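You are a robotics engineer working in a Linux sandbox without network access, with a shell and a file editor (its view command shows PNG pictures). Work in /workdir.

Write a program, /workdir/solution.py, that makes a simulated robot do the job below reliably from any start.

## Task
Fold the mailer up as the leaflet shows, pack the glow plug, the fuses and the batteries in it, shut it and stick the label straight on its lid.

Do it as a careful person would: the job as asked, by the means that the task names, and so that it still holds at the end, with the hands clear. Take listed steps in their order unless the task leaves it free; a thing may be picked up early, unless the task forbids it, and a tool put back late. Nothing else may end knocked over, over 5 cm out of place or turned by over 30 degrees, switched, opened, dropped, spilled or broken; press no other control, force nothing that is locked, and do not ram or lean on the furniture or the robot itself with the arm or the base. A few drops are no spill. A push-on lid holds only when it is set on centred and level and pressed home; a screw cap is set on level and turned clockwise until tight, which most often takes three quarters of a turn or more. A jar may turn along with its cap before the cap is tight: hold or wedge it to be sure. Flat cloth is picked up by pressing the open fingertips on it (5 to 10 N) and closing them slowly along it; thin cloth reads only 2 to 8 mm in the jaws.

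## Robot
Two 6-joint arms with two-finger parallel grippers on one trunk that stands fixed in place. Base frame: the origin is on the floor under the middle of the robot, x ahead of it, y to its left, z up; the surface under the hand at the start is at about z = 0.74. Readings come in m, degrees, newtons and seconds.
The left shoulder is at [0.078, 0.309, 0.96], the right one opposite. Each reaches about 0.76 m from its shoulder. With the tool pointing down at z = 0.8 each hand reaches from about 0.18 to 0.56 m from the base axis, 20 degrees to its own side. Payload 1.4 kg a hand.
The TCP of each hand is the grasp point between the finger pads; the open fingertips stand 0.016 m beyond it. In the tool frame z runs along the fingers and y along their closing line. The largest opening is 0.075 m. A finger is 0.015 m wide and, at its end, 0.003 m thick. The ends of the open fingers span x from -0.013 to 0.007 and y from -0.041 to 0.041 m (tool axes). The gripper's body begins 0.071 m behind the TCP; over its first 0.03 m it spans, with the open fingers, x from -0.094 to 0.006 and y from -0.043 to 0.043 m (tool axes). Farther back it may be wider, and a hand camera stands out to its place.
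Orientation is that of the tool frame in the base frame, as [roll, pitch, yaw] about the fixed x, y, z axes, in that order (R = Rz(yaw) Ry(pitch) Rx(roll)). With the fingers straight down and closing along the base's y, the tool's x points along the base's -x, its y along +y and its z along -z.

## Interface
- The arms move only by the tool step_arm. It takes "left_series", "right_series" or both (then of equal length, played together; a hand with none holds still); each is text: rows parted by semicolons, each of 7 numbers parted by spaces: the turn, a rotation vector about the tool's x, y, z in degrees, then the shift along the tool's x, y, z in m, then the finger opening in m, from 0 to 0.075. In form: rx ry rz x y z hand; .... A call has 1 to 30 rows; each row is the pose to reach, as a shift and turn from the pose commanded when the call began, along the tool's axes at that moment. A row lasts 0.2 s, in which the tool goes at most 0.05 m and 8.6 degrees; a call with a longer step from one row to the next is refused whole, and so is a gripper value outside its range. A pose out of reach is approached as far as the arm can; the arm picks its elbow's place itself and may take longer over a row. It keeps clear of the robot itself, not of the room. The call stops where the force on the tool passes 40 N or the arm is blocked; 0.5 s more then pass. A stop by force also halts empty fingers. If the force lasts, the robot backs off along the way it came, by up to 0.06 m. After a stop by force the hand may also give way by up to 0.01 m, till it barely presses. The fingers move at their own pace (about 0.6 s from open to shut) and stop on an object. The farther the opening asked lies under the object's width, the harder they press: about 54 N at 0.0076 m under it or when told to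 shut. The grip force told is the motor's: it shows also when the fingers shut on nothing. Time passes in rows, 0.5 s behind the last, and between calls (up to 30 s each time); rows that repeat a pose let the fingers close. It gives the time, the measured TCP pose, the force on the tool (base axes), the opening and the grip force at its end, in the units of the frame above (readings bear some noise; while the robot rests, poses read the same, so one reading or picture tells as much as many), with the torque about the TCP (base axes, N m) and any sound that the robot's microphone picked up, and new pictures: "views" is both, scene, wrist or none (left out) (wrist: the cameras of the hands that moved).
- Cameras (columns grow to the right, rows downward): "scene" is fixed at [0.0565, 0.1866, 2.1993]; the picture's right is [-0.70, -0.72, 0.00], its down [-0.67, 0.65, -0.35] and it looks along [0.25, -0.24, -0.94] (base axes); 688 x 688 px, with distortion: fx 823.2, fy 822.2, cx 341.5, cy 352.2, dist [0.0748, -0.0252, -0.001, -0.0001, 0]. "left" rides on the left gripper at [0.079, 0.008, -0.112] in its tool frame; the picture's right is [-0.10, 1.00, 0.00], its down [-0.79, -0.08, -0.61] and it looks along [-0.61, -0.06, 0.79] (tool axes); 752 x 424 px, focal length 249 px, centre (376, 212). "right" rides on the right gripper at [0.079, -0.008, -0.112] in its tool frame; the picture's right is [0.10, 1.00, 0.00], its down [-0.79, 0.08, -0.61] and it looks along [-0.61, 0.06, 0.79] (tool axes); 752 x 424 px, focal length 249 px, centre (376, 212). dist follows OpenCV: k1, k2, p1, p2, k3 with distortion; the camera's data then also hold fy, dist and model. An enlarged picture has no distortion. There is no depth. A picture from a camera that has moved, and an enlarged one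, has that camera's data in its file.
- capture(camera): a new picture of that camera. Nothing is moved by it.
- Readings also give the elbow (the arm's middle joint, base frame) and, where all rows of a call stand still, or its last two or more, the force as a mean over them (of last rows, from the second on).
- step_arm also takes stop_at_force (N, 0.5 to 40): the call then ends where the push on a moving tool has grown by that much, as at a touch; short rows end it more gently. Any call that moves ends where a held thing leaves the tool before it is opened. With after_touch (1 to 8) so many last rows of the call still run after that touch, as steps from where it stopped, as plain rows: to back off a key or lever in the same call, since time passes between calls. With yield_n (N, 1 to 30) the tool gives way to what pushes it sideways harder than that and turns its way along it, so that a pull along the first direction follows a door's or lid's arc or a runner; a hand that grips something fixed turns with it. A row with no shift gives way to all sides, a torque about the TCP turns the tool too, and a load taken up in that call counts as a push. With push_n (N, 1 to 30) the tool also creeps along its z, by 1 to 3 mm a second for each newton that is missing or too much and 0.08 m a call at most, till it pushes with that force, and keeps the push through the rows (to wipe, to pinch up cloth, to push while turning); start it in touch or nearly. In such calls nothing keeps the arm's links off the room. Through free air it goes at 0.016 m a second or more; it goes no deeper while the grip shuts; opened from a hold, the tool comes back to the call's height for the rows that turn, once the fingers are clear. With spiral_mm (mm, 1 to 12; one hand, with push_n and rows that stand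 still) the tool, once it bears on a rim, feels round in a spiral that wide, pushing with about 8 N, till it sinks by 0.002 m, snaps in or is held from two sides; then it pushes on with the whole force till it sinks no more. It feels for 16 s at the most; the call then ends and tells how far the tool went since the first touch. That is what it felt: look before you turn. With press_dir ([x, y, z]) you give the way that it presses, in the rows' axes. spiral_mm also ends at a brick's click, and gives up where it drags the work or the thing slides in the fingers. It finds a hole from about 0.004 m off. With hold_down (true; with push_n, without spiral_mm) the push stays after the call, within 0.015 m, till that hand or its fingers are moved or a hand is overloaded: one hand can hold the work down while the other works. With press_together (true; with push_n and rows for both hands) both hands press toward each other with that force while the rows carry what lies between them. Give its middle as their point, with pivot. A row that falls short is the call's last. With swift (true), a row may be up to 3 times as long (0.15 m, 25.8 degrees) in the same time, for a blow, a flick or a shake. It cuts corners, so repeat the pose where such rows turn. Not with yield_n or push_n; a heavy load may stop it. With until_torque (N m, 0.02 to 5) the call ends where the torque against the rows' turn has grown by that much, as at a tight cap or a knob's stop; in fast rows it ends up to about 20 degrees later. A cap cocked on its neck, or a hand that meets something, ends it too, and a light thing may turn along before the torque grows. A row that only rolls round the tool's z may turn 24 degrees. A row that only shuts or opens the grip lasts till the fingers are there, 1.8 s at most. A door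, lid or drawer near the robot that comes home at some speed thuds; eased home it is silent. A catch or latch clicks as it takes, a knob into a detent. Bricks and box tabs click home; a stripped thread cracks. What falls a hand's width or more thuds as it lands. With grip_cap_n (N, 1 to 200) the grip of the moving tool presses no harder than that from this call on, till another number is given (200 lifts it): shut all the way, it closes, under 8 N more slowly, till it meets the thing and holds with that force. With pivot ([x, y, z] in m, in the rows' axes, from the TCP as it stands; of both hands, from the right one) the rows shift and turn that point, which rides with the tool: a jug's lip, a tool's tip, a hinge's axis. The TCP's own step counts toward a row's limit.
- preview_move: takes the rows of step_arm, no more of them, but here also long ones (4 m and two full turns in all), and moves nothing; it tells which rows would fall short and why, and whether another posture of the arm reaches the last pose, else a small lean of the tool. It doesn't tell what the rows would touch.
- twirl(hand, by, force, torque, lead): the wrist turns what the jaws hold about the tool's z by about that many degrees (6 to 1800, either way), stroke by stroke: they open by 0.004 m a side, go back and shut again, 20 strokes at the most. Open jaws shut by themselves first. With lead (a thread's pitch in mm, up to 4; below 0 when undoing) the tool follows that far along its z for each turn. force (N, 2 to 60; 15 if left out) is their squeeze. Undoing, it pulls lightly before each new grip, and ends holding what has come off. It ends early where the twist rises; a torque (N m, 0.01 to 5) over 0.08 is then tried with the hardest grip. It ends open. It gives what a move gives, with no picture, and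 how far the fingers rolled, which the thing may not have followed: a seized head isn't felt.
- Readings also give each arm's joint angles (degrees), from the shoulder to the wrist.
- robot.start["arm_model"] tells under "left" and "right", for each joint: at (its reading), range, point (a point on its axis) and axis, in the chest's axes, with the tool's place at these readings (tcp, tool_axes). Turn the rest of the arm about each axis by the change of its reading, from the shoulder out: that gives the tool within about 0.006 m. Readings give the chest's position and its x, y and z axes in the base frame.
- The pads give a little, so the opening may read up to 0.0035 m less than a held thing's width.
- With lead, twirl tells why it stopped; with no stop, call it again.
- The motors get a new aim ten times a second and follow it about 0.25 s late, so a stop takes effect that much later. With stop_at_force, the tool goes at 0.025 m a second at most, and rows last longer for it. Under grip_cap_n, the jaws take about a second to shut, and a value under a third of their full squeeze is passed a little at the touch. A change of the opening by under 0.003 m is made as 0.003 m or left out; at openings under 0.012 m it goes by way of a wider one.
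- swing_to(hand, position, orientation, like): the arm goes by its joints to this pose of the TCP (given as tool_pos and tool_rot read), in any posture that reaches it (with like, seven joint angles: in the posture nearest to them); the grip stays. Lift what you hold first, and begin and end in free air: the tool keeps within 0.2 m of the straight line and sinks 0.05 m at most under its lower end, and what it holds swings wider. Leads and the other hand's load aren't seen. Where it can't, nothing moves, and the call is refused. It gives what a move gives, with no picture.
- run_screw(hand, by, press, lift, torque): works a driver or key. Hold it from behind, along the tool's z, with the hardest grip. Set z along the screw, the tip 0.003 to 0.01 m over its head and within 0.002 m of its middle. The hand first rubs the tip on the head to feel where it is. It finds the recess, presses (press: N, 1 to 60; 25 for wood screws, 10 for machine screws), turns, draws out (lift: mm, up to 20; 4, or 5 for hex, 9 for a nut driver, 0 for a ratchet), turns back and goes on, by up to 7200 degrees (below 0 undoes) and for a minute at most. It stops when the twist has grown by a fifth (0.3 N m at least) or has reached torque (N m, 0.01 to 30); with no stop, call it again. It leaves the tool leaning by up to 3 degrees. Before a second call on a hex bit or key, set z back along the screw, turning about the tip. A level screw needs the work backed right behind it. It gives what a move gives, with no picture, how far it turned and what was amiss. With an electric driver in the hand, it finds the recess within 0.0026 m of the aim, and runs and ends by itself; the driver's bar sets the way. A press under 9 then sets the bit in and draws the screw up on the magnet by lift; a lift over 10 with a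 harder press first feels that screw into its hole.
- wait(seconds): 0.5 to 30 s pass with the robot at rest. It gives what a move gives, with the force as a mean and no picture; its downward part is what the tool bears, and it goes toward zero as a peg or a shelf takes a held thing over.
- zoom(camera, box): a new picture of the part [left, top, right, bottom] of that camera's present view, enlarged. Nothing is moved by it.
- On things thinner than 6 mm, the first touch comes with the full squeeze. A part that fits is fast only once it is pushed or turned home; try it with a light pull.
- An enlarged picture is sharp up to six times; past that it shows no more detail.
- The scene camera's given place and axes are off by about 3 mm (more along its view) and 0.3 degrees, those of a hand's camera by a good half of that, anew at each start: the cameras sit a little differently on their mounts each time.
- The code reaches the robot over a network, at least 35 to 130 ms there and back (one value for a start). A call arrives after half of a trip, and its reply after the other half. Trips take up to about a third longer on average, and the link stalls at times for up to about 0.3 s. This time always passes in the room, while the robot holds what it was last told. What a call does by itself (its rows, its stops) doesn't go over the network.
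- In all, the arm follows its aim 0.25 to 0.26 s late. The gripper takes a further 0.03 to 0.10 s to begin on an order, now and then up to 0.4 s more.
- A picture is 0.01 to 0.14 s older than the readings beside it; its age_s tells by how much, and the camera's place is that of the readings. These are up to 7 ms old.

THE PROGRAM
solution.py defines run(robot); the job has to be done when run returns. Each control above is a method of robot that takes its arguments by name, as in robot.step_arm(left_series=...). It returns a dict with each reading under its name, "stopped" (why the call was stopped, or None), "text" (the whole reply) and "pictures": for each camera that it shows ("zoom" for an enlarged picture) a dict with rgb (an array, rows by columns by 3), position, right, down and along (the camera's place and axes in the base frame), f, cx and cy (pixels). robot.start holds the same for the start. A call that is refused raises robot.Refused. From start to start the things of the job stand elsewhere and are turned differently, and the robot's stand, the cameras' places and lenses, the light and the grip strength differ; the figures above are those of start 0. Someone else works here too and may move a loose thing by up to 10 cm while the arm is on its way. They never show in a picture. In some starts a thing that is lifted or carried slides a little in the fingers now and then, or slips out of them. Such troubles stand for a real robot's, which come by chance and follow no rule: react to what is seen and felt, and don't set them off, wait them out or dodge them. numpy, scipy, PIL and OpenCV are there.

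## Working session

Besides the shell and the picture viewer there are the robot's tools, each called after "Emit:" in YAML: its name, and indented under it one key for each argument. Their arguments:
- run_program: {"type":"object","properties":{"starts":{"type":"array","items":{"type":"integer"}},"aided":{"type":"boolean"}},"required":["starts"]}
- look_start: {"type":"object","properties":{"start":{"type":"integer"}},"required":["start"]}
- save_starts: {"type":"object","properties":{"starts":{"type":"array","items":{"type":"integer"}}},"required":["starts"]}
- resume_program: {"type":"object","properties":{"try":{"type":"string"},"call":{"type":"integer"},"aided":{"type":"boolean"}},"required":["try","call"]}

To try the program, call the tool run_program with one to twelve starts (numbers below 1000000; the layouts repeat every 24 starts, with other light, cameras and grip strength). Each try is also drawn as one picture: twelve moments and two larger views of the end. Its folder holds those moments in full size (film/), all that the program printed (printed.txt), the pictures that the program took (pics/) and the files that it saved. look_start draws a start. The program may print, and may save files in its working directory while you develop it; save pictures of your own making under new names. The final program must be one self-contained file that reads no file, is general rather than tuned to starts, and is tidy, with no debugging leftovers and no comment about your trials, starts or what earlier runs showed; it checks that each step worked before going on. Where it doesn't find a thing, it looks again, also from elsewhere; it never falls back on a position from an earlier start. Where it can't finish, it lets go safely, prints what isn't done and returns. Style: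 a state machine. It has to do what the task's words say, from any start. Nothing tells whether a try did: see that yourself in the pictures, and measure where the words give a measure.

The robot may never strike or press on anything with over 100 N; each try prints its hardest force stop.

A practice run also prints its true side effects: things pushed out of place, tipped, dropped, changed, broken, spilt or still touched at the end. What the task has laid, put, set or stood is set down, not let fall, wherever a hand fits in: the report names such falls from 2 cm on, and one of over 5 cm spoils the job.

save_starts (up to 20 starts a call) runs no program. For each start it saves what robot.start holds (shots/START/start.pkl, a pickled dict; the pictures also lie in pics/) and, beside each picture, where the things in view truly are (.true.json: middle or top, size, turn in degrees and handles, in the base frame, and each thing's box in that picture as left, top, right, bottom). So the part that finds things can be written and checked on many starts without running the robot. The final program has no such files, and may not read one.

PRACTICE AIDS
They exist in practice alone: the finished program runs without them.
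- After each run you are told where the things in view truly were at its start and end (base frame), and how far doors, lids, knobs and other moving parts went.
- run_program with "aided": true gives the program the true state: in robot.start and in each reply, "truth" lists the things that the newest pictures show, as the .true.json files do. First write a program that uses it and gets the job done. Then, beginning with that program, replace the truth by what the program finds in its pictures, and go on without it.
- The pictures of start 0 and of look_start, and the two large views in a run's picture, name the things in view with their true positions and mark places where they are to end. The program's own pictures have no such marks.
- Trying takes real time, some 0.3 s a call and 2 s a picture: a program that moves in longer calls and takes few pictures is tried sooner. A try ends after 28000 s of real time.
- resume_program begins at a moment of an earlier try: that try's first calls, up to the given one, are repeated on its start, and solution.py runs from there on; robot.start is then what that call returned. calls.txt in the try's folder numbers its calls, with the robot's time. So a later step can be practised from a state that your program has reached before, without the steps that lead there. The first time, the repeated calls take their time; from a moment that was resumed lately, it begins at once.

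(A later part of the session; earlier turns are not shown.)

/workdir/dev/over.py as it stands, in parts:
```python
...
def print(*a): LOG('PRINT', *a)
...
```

```bash
cd /workdir; cat src/35_things.py | sed -n 1,131p; grep "spot label" runs/104_start102/log.txt | cut -c1-140; sed -n 811,832p runs/104_start102/calls.txt | grep capture; ls runs/104_start102/pics | grep "right.png" | tail -12
```

```text
# ---------------------------------------------------------------- the cartons and the label

class Thing:
    """A block of known size and colour that lies level. T is the pose of its middle, or None while it is not found."""

    def __init__(self, name, size, height, tint=None):
        self.name, self.size, self.height, self.tint = name, np.array(size, float), height, tint
        self.corners = np.array([(x, y, z) for x in (-1, 1) for y in (-1, 1) for z in (-1, 1)]) * self.size / 2
        self.T = None

    def mask(self, picture):
        """The pixels that have its colour, and the white print among them."""
        table = (picture.light > 4.2) & (picture.warmth < picture.card_warmth)
        tint = picture.log[..., ::2] - picture.log[..., 1:2]
        tint = tint - np.median(tint[table], 0)
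        share = tint @ unit(self.tint)
        share = share * (share > 0.9 * np.linalg.norm(tint, axis=2)) / np.linalg.norm(self.tint)
        core = cv2.morphologyEx((share > 0.45).astype(np.uint8), cv2.MORPH_OPEN, np.ones((2, 2), np.uint8))
        near = cv2.dilate(core, cv2.getStructuringElement(cv2.MORPH_ELLIPSE, (23, 23))) > 0
        bright = picture.light > np.median(picture.light[table]) + 0.28
        return (core > 0) | near & (bright | (share > 0.3) & (picture.light > np.median(picture.light[table]) - 0.1))

    def plausible(self, picture, C, T):
        return True

    def distance(self, X, T=None):
        """How far points lie from it, or would if it had this pose."""
        return np.linalg.norm(np.maximum(abs(apply(inv(self.T if T is None else T), X)) - self.size / 2, 0), axis=-1)

    def outline(self, picture, C, T):
        U = picture.pixels(apply(T, self.corners), C)
        return U[cv2.convexHull(U.astype(np.float32), returnPoints=False).ravel()]

    def blobs(self, picture, C):
        """For each patch of about the right size: its place, its rim and the pixels to a millimetre there."""
        mask = cv2.morphologyEx(self.mask(picture).astype(np.uint8), cv2.MORPH_CLOSE, np.ones((7, 7), np.uint8))
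        for rim in cv2.findContours(mask, cv2.RETR_EXTERNAL, cv2.CHAIN_APPROX_NONE)[0]:
            ray = C[:3, :3] @ np.r_[(rim[:, 0].mean(0) - picture.centre) / picture.focal, 1]
            depth = (self.height - C[2, 3]) / min(ray[2], -1e-3)
            if len(rim) > 20 and 0 < depth < 2500:
                T = pose(C[:3, 3] + depth * ray)
                if 0.3 < cv2.contourArea(rim) / cv2.contourArea(self.outline(picture, C, T).astype(np.float32)) < 2.5:
                    yield T[:3, 3], rim[:, 0].astype(float), picture.focal[0] / depth

    def sight(self, picture, C):
        """Its pose in a picture taken from the camera pose C, or None."""
        found = []
        for place, rim, scale in self.blobs(picture, C):
            tolerance = 1 + scale

            def placed(x):
                return pose(place + x[:3], turn(UP * x[3]))

            def misses(x):
                return (outside(self.outline(picture, C, placed(x)), rim) + 0.5) / tolerance

            for yaw in range(0, 360, 60):
                x = np.array([0, 0, 0, yaw], float)
                for width in (8, 8, 4, 4, 2, 2, 1, 1, 1):
                    J, r = slope(misses, x), misses(x)
                    weighted = J.T / (1 + (r / width) ** 2) ** 2
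                    x -= np.linalg.solve(weighted @ J + np.diag([0.01, 0.01, 0.3, 0.01]), weighted @ r + [0, 0, 0.3 * x[2], 0])
                T = placed(x)
                outline = self.outline(picture, C, T)
                marks = np.vstack([np.linspace(a, b, 2 + int(np.linalg.norm(b - a)))
                                   for a, b in zip(outline, np.roll(outline, -1, 0))])
                share = (cKDTree(rim).query(marks)[0] < tolerance + 0.5).mean()
                if share > 0.7 and abs(x[2]) < 0.06 * abs(C[2, 3] - self.height) + 5 and self.plausible(picture, C, T):
                    found.append((share, T))
        self.share = max([f[0] for f in found], default=0)
        return max(found, key=lambda entry: entry[0])[1] if found else None


class Label(Thing):
    """The label. On its feeder, its y points from its free end into the feeder."""

    def __init__(self, height=75, on_feeder=True):
        super().__init__('label', (62, 84, 0.2), height)
        self.on_feeder = on_feeder

    def distance(self, X, T=None):
        """How far points lie from the feeder, with the label on it."""
        return np.linalg.norm(np.maximum(abs(apply(inv(self.T), X) - [0, 30, -37]) - [61, 72, 38], 0), axis=-1)

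    def mask(self, picture):
        return picture.light > np.percentile(picture.light, 99.8) - 0.3

    def plausible(self, picture, C, T):
        """The dark feeder lies round its far end, and the lighter table beyond its free end."""
        if not self.on_feeder:
            return True
        spots = np.array([(x, y, 0) for x in (-42, -20, 0, 20, 42) for y in (10, 30, 55, 80) if y > 50 or abs(x) > 40])
        far, near = (picture.sample(picture.light, picture.pixels(apply(T, spots * way), C)) for way in (1, -1))
        dark, warmth = np.percentile(far, 75), picture.sample(picture.warmth, picture.pixels(apply(T, spots), C))
        return np.median(warmth) < picture.card_warmth and dark < np.percentile(picture.light, 99.8) - 0.9 and dark < np.percentile(near, 75) - 0.2


class Carton(Thing):
    """One of the goods. It is set down at x in the mailer: along the front wall, or behind that and across."""

    def __init__(self, name, size, tint, x, in_front):
        super().__init__(name, size, size[2] / 2, tint)
        self.x, self.in_front, self.packed = x, in_front, False
        self.leans = (12, 25, 0) if in_front else (40, 30, 22)

    def rim(self):
        """Points round it, where it lies."""
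        corners = apply(self.T, self.corners[[0, 2, 6, 4, 0]] * [1, 1, 0])
        return np.vstack([np.linspace(a, b, 8) for a, b in zip(corners, corners[1:])])

    def shows_inside(self, picture, C):
        """Tells whether a camera above the mailer, with this pose in the mailer's frame, sees it between the walls."""
        solid = cv2.morphologyEx(self.mask(picture).astype(np.uint8), cv2.MORPH_OPEN, np.ones((3, 3), np.uint8))
        rays = np.c_[(np.argwhere(solid)[:, ::-1] - picture.centre) / picture.focal, np.ones(solid.sum())] @ C[:3, :3].T
        depth = (2 * self.height - C[2, 3]) / np.minimum(rays[:, 2], -1e-3)
        inside = outside(OUTLINE['base'], C[:3, 3] + depth[:, None] * rays) < -4
        return ((depth[inside] / picture.focal[0]) ** 2).sum() > 0.16 * self.size[0] * self.size[1]

    def berths(self):
        """The hand's poses in which it can be set down, leaning away from the lid."""
        if self.in_front:
            return [pose([self.x, y, 0], attitude(180, (180, 12), (-90, roll))) for y, roll in ((-5, 13), (1, 18), (7, 23))]
        return [pose([self.x, y, 0], attitude(-90, (-90, lean))) for y, lean in ((16, 41), (12, 40), (8, 38))]


def goods():
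    return [Carton('glow plug', (100, 22, 19), (-0.72, -0.47), 0, True),
            Carton('fuses', (60, 40, 16), (1.08, -0.04), -28, False),
            Carton('batteries', (50, 36, 16), (-0.5, 0.58), 29, False)]
  0.0   spot label scene (array([ 396.7, -261.6,   74.9]), -102)
1200.3   spot label right (array([ 390.2, -261.5,   82.7]), -101)
1203.9   spot label right (array([ 390.1, -261.1,   81.7]), -101)
818 1200.4 s capture
822 1204.0 s capture
830 1215.7 s capture
852_right.png
867_right.png
876_right.png
880_right.png
888_right.png
895_right.png
918_right.png
928_right.png
930_right.png
937_right.png
947_right.png
949_right.png
```

```bash
cd /workdir; python3 -c "
from PIL import Image
c=Image.new('RGB',(1504,848))
for i,n in enumerate((876,880,888,895)): c.paste(Image.open('runs/104_start102/pics/%d_right.png'%n),(i%2*752,i//2*424))
c.save('dev/a.png')"; grep -h "spot label right\|label plan\|peeled" runs/104_start10[13578]/log.txt runs/094_start*/log.txt | cut -c1-110
```

```text
1228.3 label plan (np.float64(24.614796517484457), (180, 20, 45))
1253.5 label plan (np.float64(27.659160736440466), (180, 20, 45))
1266.6   spot label right None
1269.0 label plan (np.float64(27.659160736440466), (180, 20, 45))
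1277.1   spot label right (array([ 498.5, -375.4,   76.1]), -55)
1279.6   spot label right None
1288.2 peeled 0.2
1445.8 label plan (np.float64(28.0), (0, 20, 45))
1460.7   spot label right (array([ 473.8, -277.5,   84.9]), -121)
1463.2   spot label right (array([ 473.2, -277.4,   83.9]), -122)
1473.5 peeled 0.0
1219.6 label plan (np.float64(28.0), (0, 20, 45))
1235.5   spot label right (array([ 482.3, -289.4,   81.1]), -82)
1239.0   spot label right (array([ 482.1, -287.5,   80.4]), -82)
1251.2 peeled 0.2
1397.0 label plan (np.float64(24.349514481803595), (180, 40, 45))
1411.8   spot label right (array([ 392.1, -339.8,   75.3]), -103)
1415.4   spot label right (array([ 393.3, -337.3,   75.3]), -102)
1428.4 peeled 0.4
1151.8 label plan (np.float64(24.617735058000314), (180, 20, 45))
1180.6 label plan (np.float64(28.0), (180, 20, 45))
1193.8   spot label right None
1196.0 label plan (np.float64(28.0), (180, 20, 45))
1203.9   spot label right (array([ 473.7, -471.8,   82.5]), -71)
1206.3   spot label right (array([ 473.8, -472.1,   82.2]), -71)
1219.3 peeled 0.3
1293.3 label plan (np.float64(28.0), (0, 20, 45))
1311.0   spot label right (array([ 559.4, -296.4,   73.8]), -118)
1313.6   spot label right (array([ 560.4, -292.9,   72.2]), -118)
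1322.0 peeled 0.2
1229.5 label plan (np.float64(28.0), (0, 20, 45))
1247.1   spot label right (array([ 601.7, -329.7,   78.4]), -101)
1250.6   spot label right (array([ 601.1, -331. ,   76.1]), -101)
1260.7 peeled 0.0
1357.2 label plan (np.float64(21.072796608340838), (180, 0, 45))
1387.5 label plan (np.float64(27.418596125691653), (180, 0, 45))
1400.2   spot label right (array([ 450.6, -455.5,   84.3]), -57)
1402.6   spot label right (array([ 450.4, -454.5,   84. ]), -57)
1412.7 peeled 0.0
1851.6 label plan (np.float64(27.245494108730327), (0, 20, 45))
1867.4   spot label right (array([ 393.8, -229.5,   75.7]), -121)
1871.1   spot label right (array([ 393.3, -229.1,   75.4]), -121)
1879.5 peeled 0.0
1405.6 label plan (np.float64(9.80014238633373), (180, 20, 33))
1435.8 label plan (np.float64(13.145063698210038), (180, 20, 33))
1449.1   spot label right (array([ 293. , -468.9,   77.6]), -87)
1451.5   spot label right (array([ 292.7, -468. ,   77.1]), -87)
1461.4 peeled 0.2
1186.4 label plan (np.float64(28.0), (0, 20, 45))
1201.0   spot label right (array([ 522.8, -281.3,   72.9]), -102)
1204.5   spot label right (array([ 522.2, -282.3,   71.2]), -102)
1212.5 peeled 0.0
```

View /workdir/dev/a.png

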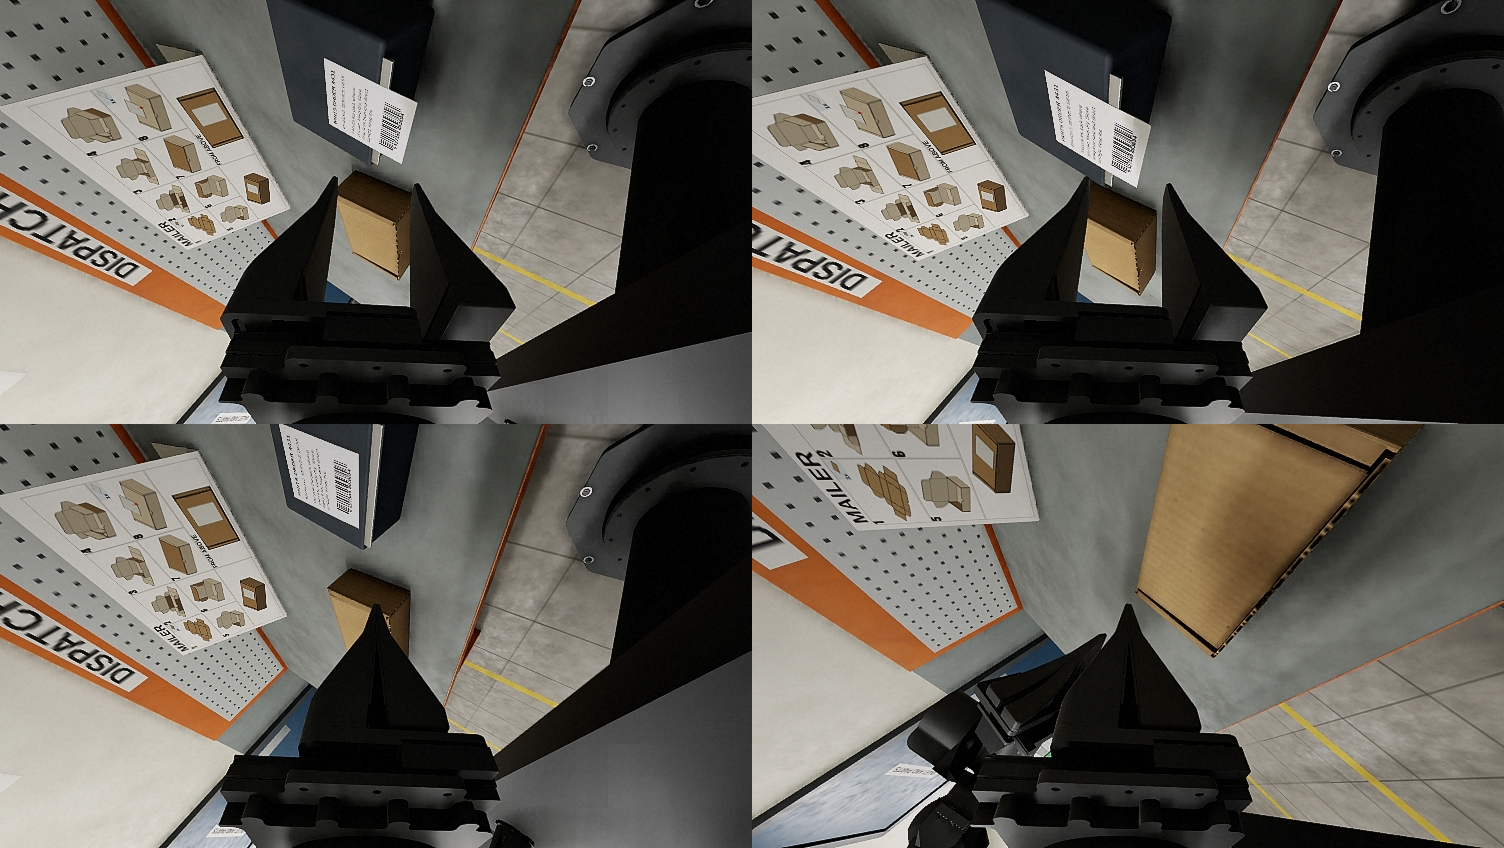

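```bash
cd /workdir; sleep 240; cat /tmp/bash_jobs.1000/f14d67de9eb3/stdout; cat > /tmp/t.py <<'E'
import re,glob,json,os
from PIL import Image
c=Image.new('RGB',(1504,848));i=0
for d in ('104_start101','104_start103','104_start105','104_start107','104_start108','094_start98'):
    t=float([l.split()[0] for l in open('runs/%s/log.txt'%d) if 'peeled' in l][-1])
    fs=sorted(glob.glob('runs/%s/pics/*_right.png'%d),key=lambda f:int(os.path.basename(f).split('_')[0]))
    calls=[l.split() for l in open('runs/%s/calls.txt'%d)]
    # the right pictures after the peel: lay look, smooth look x2, on-lid..., so count back by time
    log=[l for l in open('runs/%s/log.txt'%d) if float(l.split()[0])>t+2.5]
    n=sum(' see' in l and ' lr ' in l for l in log)+sum('on lid right' in l for l in log)
    f=fs[-n-1];print(d,f)
    c.paste(Image.open(f).crop((126,0,627,424)),(i%3*501,i//3*424));i+=1
c.save('dev/a.png')
E
python3 /tmp/t.py
```

```text
27 1 r step/step/raise_walls/make/prise/park/go
27 4 l step/step/move_carton/drag/close_in
27 4 l step/step/move_carton/drag/close_in/go
27 4 r step/step/move_mailer/swivel/drag_mailer/lift_off
28 3 l step/step/set_carton_in/set_in/approach/go
29 2 l step/step/move_mailer/slide/drag_mailer/reach_for/approach/go
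29 3 l step/step/move_carton/drag/lift_off
29 8 r step/step/move_mailer/swivel/drag_mailer/reach_for/approach/go
31 5 l step/step/move_carton/drag/land
34 3 l step/step/pack/pick/close_in
34 3 l step/step/pack/pick/close_in/go
35 2 l step/step/move_mailer/swivel/drag_mailer/reach_for/approach/go
36 1 r step/step/move_mailer/slide/drag_mailer/lift_off
37 1 l step/step/roll_sides/make/roll/touch/park/go
38 1 l step/step/pack/pick
104_start101 runs/104_start101/pics/953_right.png
104_start103 runs/104_start103/pics/1094_right.png
104_start105 runs/104_start105/pics/944_right.png
104_start107 runs/104_start107/pics/1087_right.png
104_start108 runs/104_start108/pics/940_right.png
094_start98 runs/094_start98/pics/1109_right.png
```

View /workdir/dev/a.png

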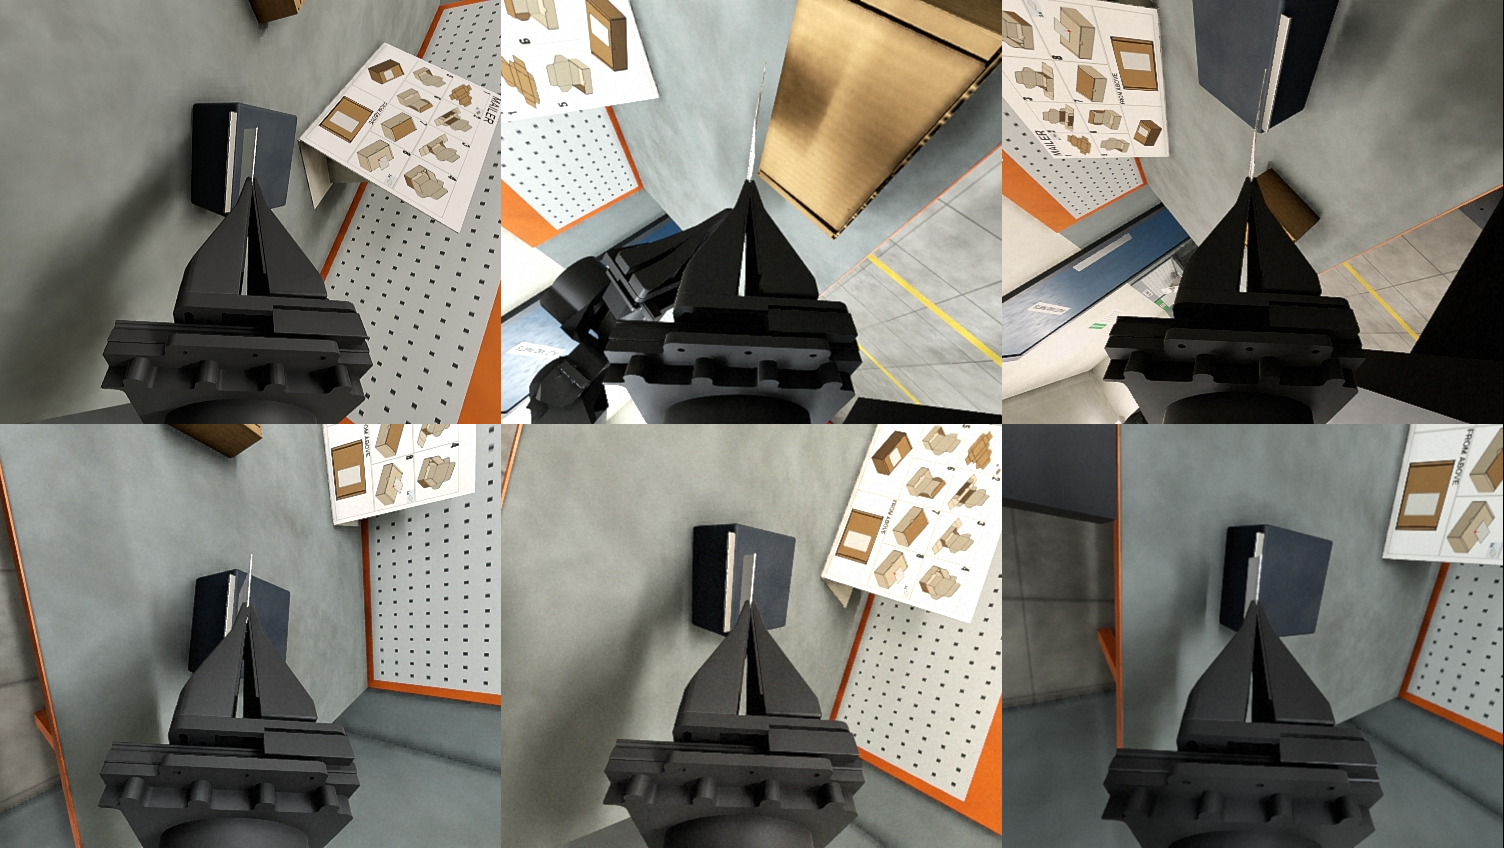

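```bash
cd /workdir; sed -n '/def passable/,$p' src/40_skills.py; W=150 dev/v.sh 104 106 1160 1208; W=150 dev/v.sh 104 103 1028 1086;  W=150 dev/v.sh 104 103 1264 1272; W=150 dev/v.sh 104 103 1411 1446 | sed -E 's/(fr|ba|LF|RF|LB|RB|Lou|Rou|Lto|Rto|Lin|Rin)=[-0-9()]+ //g'
```

```text
    def passable(self, arm, poses):
        """These poses, up to the first in which a hand cannot work on the mailer."""
        def fits(T):
            home, X = arm.points[0] - T[:3, 3], arm.body(T, UPPER_POINTS)
            return (abs(wrap(bearing(T[:3, 0]) - bearing(home))) < 120 and np.linalg.norm(home[:2]) < 575
                    and X[:, 2].min() > 15 and shelf_distance(X) > 30 and self.room(arm.body(T)) > 12
                    and all(arm.posture(step) is not None for step in (T, raised(T, 90))))

        return list(takewhile(fits, poses))

    def trail(self, arm, spot, course):
        """The poses in which a fingertip can follow a spot of the mailer along a course, as far as it can."""
        places, best = [apply(M, spot) for M in course], []
        places = list(takewhile(lambda place: place[0] > self.near and np.linalg.norm((place - arm.points[0])[:2]) < 590, places))
        if len(places) < 2:
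            return best
        home = bearing(arm.points[0] - places[0])
        for lean, camera in product((22, 36, 10, 50), (0, 50 * arm.side, -50 * arm.side, 95 * arm.side, -95 * arm.side)):
            poses = [standing(attitude(home + camera, (home, lean)), *place) for place in places]
            if len(best) < len(poses) and self.passable(arm, [poses[len(best)]]) and self.clearance(arm, poses[:1], UPPER_POINTS) > 12:
                best = max(best, self.passable(arm, poses), key=len)
        return best

    def land(self, *tracks):
        """Sets shut fingers down, with care, at the starts of their tracks, and presses."""
        self.rig.play(*[Path(arm).grip(0).to(shifted(track[0], UP * 12), rows=3) for arm, track in tracks])
        for arm, track in tracks:
            self.rig.settle(arm, shifted(track[0], UP * 12), 2)
        self.rig.play(*[Path(arm).to(track[0], -UP * 2, rows=2).to(track[0], -UP * DRAG, rows=3).dwell() for arm, track in tracks])
        LOG('landed', *[((arm.true_pose() - track[0])[:3, 3], arm.felt) for arm, track in tracks])

    def haul(self, *tracks, down=0.0):
        """Hands follow their tracks in step, pressing down with this force, and make up for their lag in the end."""
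        paths = [Path(arm) for arm, _ in tracks]
        for path, (_, track) in zip(paths, tracks):
            for A, B in zip(track, track[1:]):
                step = (B - A)[:3, 3]
                path.to(B, down * (0.5 * step / max(np.linalg.norm(step), 8) - UP), 45, rows=2)
        self.rig.play(*[path.dwell() for path in paths])
        for _ in range(2):
            lags = [(arm, (track[-1] - arm.true_pose())[:3, 3] * [1, 1, 0]) for arm, track in tracks]
            REP('hauling lag %s' % [round(np.linalg.norm(lag)) for _, lag in lags], *[arm for arm, _ in lags])
            if not 5 < max(np.linalg.norm(lag) for _, lag in lags) < 40:
                break
            self.rig.play(*[Path(arm).by(lag, force=arm.force, rows=2).dwell() for arm, lag in lags])

    def lift_off(self, *arms):
        """Hands that have slid something relax where they are, and rise."""
        self.rig.play(*[Path(arm).to(arm.true_pose(), rows=3).by(UP * 80) for arm in arms])

    def reach_for(self, *tracks):
        """Takes hands above the starts of their tracks. Tells whether the mailer still lies where it did, and the tracks as they now lie."""
        before = self.mailer.M
        self.approach(90, *[(arm, inv(before) @ track[0]) for arm, track in tracks])
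        if max(gap(before, self.mailer.M)) > 20:
            return []
        return [(arm, [self.at(inv(before) @ T) for T in track]) for arm, track in tracks]

    def steer(self, course):
        """Takes the mailer by its front wall along a course of poses, as far as one grip reaches."""
        tracks = [(arm, self.passable(arm, [M @ on_front(self.angles, camera, 18, 15) for M in course]))
                  for camera in (0, 180) for arm in self.nearest_first()]
        arm, track = longest(tracks)
        G = inv(course[0]) @ track[0]
        self.park(self.other(arm), beyond=track)
        if self.reach_for((arm, track)):
            self.pinch(arm, G, force=20)
            held, start = shifted(G, (self.where(arm) - G)[:3, 3] * [1, 1, 0]), arm.true_pose()
            self.haul((arm, [M @ held for M in course[:len(track)]]))
            self.mailer.follow(held[:3, 3], arm.true_pose()[:3, 3], turn_of((arm.true_pose() @ inv(start))[:3, :3])[2])
            self.unpinch(arm)
            self.look()

    def slide(self, course):
        """Slides the mailer along a straight course with a fingertip, as far as it reaches."""
        spots = sorted(flat_spots(self.angles), key=lambda spot: np.linalg.norm(spot - MIDDLE[:3, 3]))[:6]
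        arm, track = longest((arm, self.trail(arm, spot, course)) for spot in spots for arm in self.nearest_first())
        self.park(self.other(arm), beyond=track)
        self.drag_mailer((arm, track))

    def swivel(self, course):
        """Turns the mailer along a course with a fingertip of each hand, as far as they reach."""
        def clear(ends):
            lines = [np.linspace(arm.points[0], T[:3, 3], 12)[:, :2] for arm, T in zip(arms, ends)]
            return apart(*lines) > 170 and apart(*[arm.body(T) for arm, T in zip(arms, ends)]) > 60

        def leverage(steps):
            return (len(steps) - 1) * gap(*steps[0])[0] if steps else 0

        arms, best = (self.left, self.right), []
        pairs = product(*[[self.trail(arm, spot, course[:9]) for spot in flat_spots(self.angles)] for arm in arms])
        for steps in sorted((list(zip(*pair)) for pair in pairs), key=leverage, reverse=True):
            if leverage(steps) > leverage(best):
                best = max(best, list(takewhile(clear, steps)), key=leverage)
        if not best:
            raise Trouble('the mailer is out of reach')
        self.drag_mailer(*zip(arms, zip(*best)))

    def drag_mailer(self, *tracks):
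        """Fingertips drag the mailer along their tracks. It slips a little under them."""
        LOG('tracks', *[(arm.name, (inv(self.mailer.M) @ track[0])[:2, 3], track[0][:2, 3], track[-1][:2, 3], len(track), round(bearing(track[0][:3, 0])), round(np.degrees(np.arccos(-track[0][2, 2])))) for arm, track in tracks])
        if tracks := self.reach_for(*tracks):
            self.land(*tracks)
            before = np.array([arm.true_pose()[:3, 3] for arm, _ in tracks])
            self.haul(*tracks, down=DRAG)
            after = before + 0.8 * ([arm.true_pose()[:3, 3] for arm, _ in tracks] - before)
            twist = wrap(bearing(after[-1] - after[0]) - bearing(before[-1] - before[0]))
            self.mailer.follow(apply(inv(self.mailer.M), before.mean(0)), after.mean(0), twist)
            LOG('hauled', self.mailer.x[24:27], true_place())
            self.lift_off(*[arm for arm, _ in tracks])
            self.look()
1163 -- move_carton | Rto=88(81) Rin=92(99) @421,-2,-88 @424,9,-87 t0 c806
1186 gripped fuses 38 [1 0 -1]
1186 -- pack > pack | Rto=88(81) Rin=92(99) @421,-2,-88 @424,9,-87 t0 c823
1195 RESYNC left 0 [-15 -6 17]
1196 see72 lr ok 182/64 d-101,-48,53 li=-0(3) Rto=88(81) Rin=92(98)
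1196 TROUBLE set_carton_in the left hand cannot reach its place
1196 -- set_carton_in > recover | Rto=88(81) Rin=92(98) @320,-50,-36 @318,-54,-29 t0 c833
1202 !card -1 row 0 l:flap 8
1207 see73 lr ok 548/26 d-11,-9,4 fl=27(26) Rto=88(81) Rin=92(98) Lto=88(80)
1207 -- recover | Rto=88(81) Rin=92(98) Lto=88(80) @309,-58,-31 @319,-54,-30 t0 c841
1207 TROUBLE set_carton_in the left hand cannot reach its place
1028 see73 lr ok 537/35 d-0,2,0 fl=32(31) Lto=88(80) Lin=92(99)
1028 -- move_mailer | Lto=88(80) Lin=92(99) @424,-4,-90 @431,0,-89 t0 c700
1038 -- pack > move_carton | Rto=88(80) Rin=92(99) @424,-4,-90 @431,0,-89 t0 c707
1038 drag glow plug [740 385] [563 302] [220]
1055 landed ([-1, 0, -4], [-4, 0, 12])
1060 STOPPED stopped in row 19 (left hand): the arm was blocked; the commanded pose is now the measured one
1060 TROUBLE move_carton stopped in row 19 (left hand): the arm was blocked; the commanded pose is now the measured one
1060 -- move_carton > recover | Rto=88(80) Rin=92(99) @424,-4,-90 @431,0,-89 t0 c722
1073 RESYNC left 1 [-0 -1 1]
1075 RESYNC right 1 [-0 -0 -1]
1077 see74 lr ok 777/57 d4,-1,-0 Rto=88(80) Rin=92(99) Lto=88(80)
1077 -- recover > check_packing | Rto=88(80) Rin=92(99) Lto=88(80) @428,-4,-90 @431,0,-89 t0 c736
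1085 see75 lr ok 476/26 d-1,-0,-0 Rto=88(80) Rin=92(99) Lto=88(80) Lin=92(99)
1085 inside [np.False_, np.False_, np.False_] None
1085 -- check_packing | Rto=88(80) Rin=92(99) Lto=88(80) Lin=92(99) @427,-5,-90 @431,0,-89 t0 c742
1264 -- set_carton_in > check_packing | Rto=88(80) Rin=92(99) Lto=88(80) @421,-2,-90 @426,2,-89 t0 c877
1271 see82 lr ok 318/35 d-0,-0,-0 Rto=88(80) Rin=92(99) Lto=88(80) Lin=92(99)
1271 inside [np.True_, np.True_, np.True_] ([1, -24, 5], np.float64(-2.9126106093336364))
1271 -- check_packing | Rto=88(80) Rin=92(99) Lto=88(80) Lin=92(99) @421,-2,-90 @426,2,-89 t0 c884
1411 see93 lr ok 501/59 d-1,0,-0 Lwi=103(100)
1411 -- fold_flap | fl=55(55) @421,-5,-91 @429,1,-90 t0 c981
1421 see94 lr ok 451/41 d1,0,0 Lwi=104(100)
1428 landed r [18 52 194] aim [15 55 195] F [-4 5 2] w 49 | li=2 fl=58 Rwi=100 Lwi=100 @429,1,-90 t0
1428 !card -1 row 7 r:flap 18
1433 STOPPED stopped in row 17 (right hand): the held thing left the tool; the commanded pose is now the measured one
1434 over r [18 -28 71] aim [15 -30 68] F [0 -2 7] w 38 | li=72 fl=109 Rwi=100 Lwi=100 @441,-1,-90 t0
1443 RESYNC right 1 [-0 -0 0]
1445 see95 lr ok 657/44 d5,-2,-2 li=94() Lwi=104(100)
1445 -- shut_lid | li=94 fl=90 @428,-7,-93 @431,-5,-92 t0 c1004
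1445 label plan (np.float64(28.0), (0, 20, 45))
```

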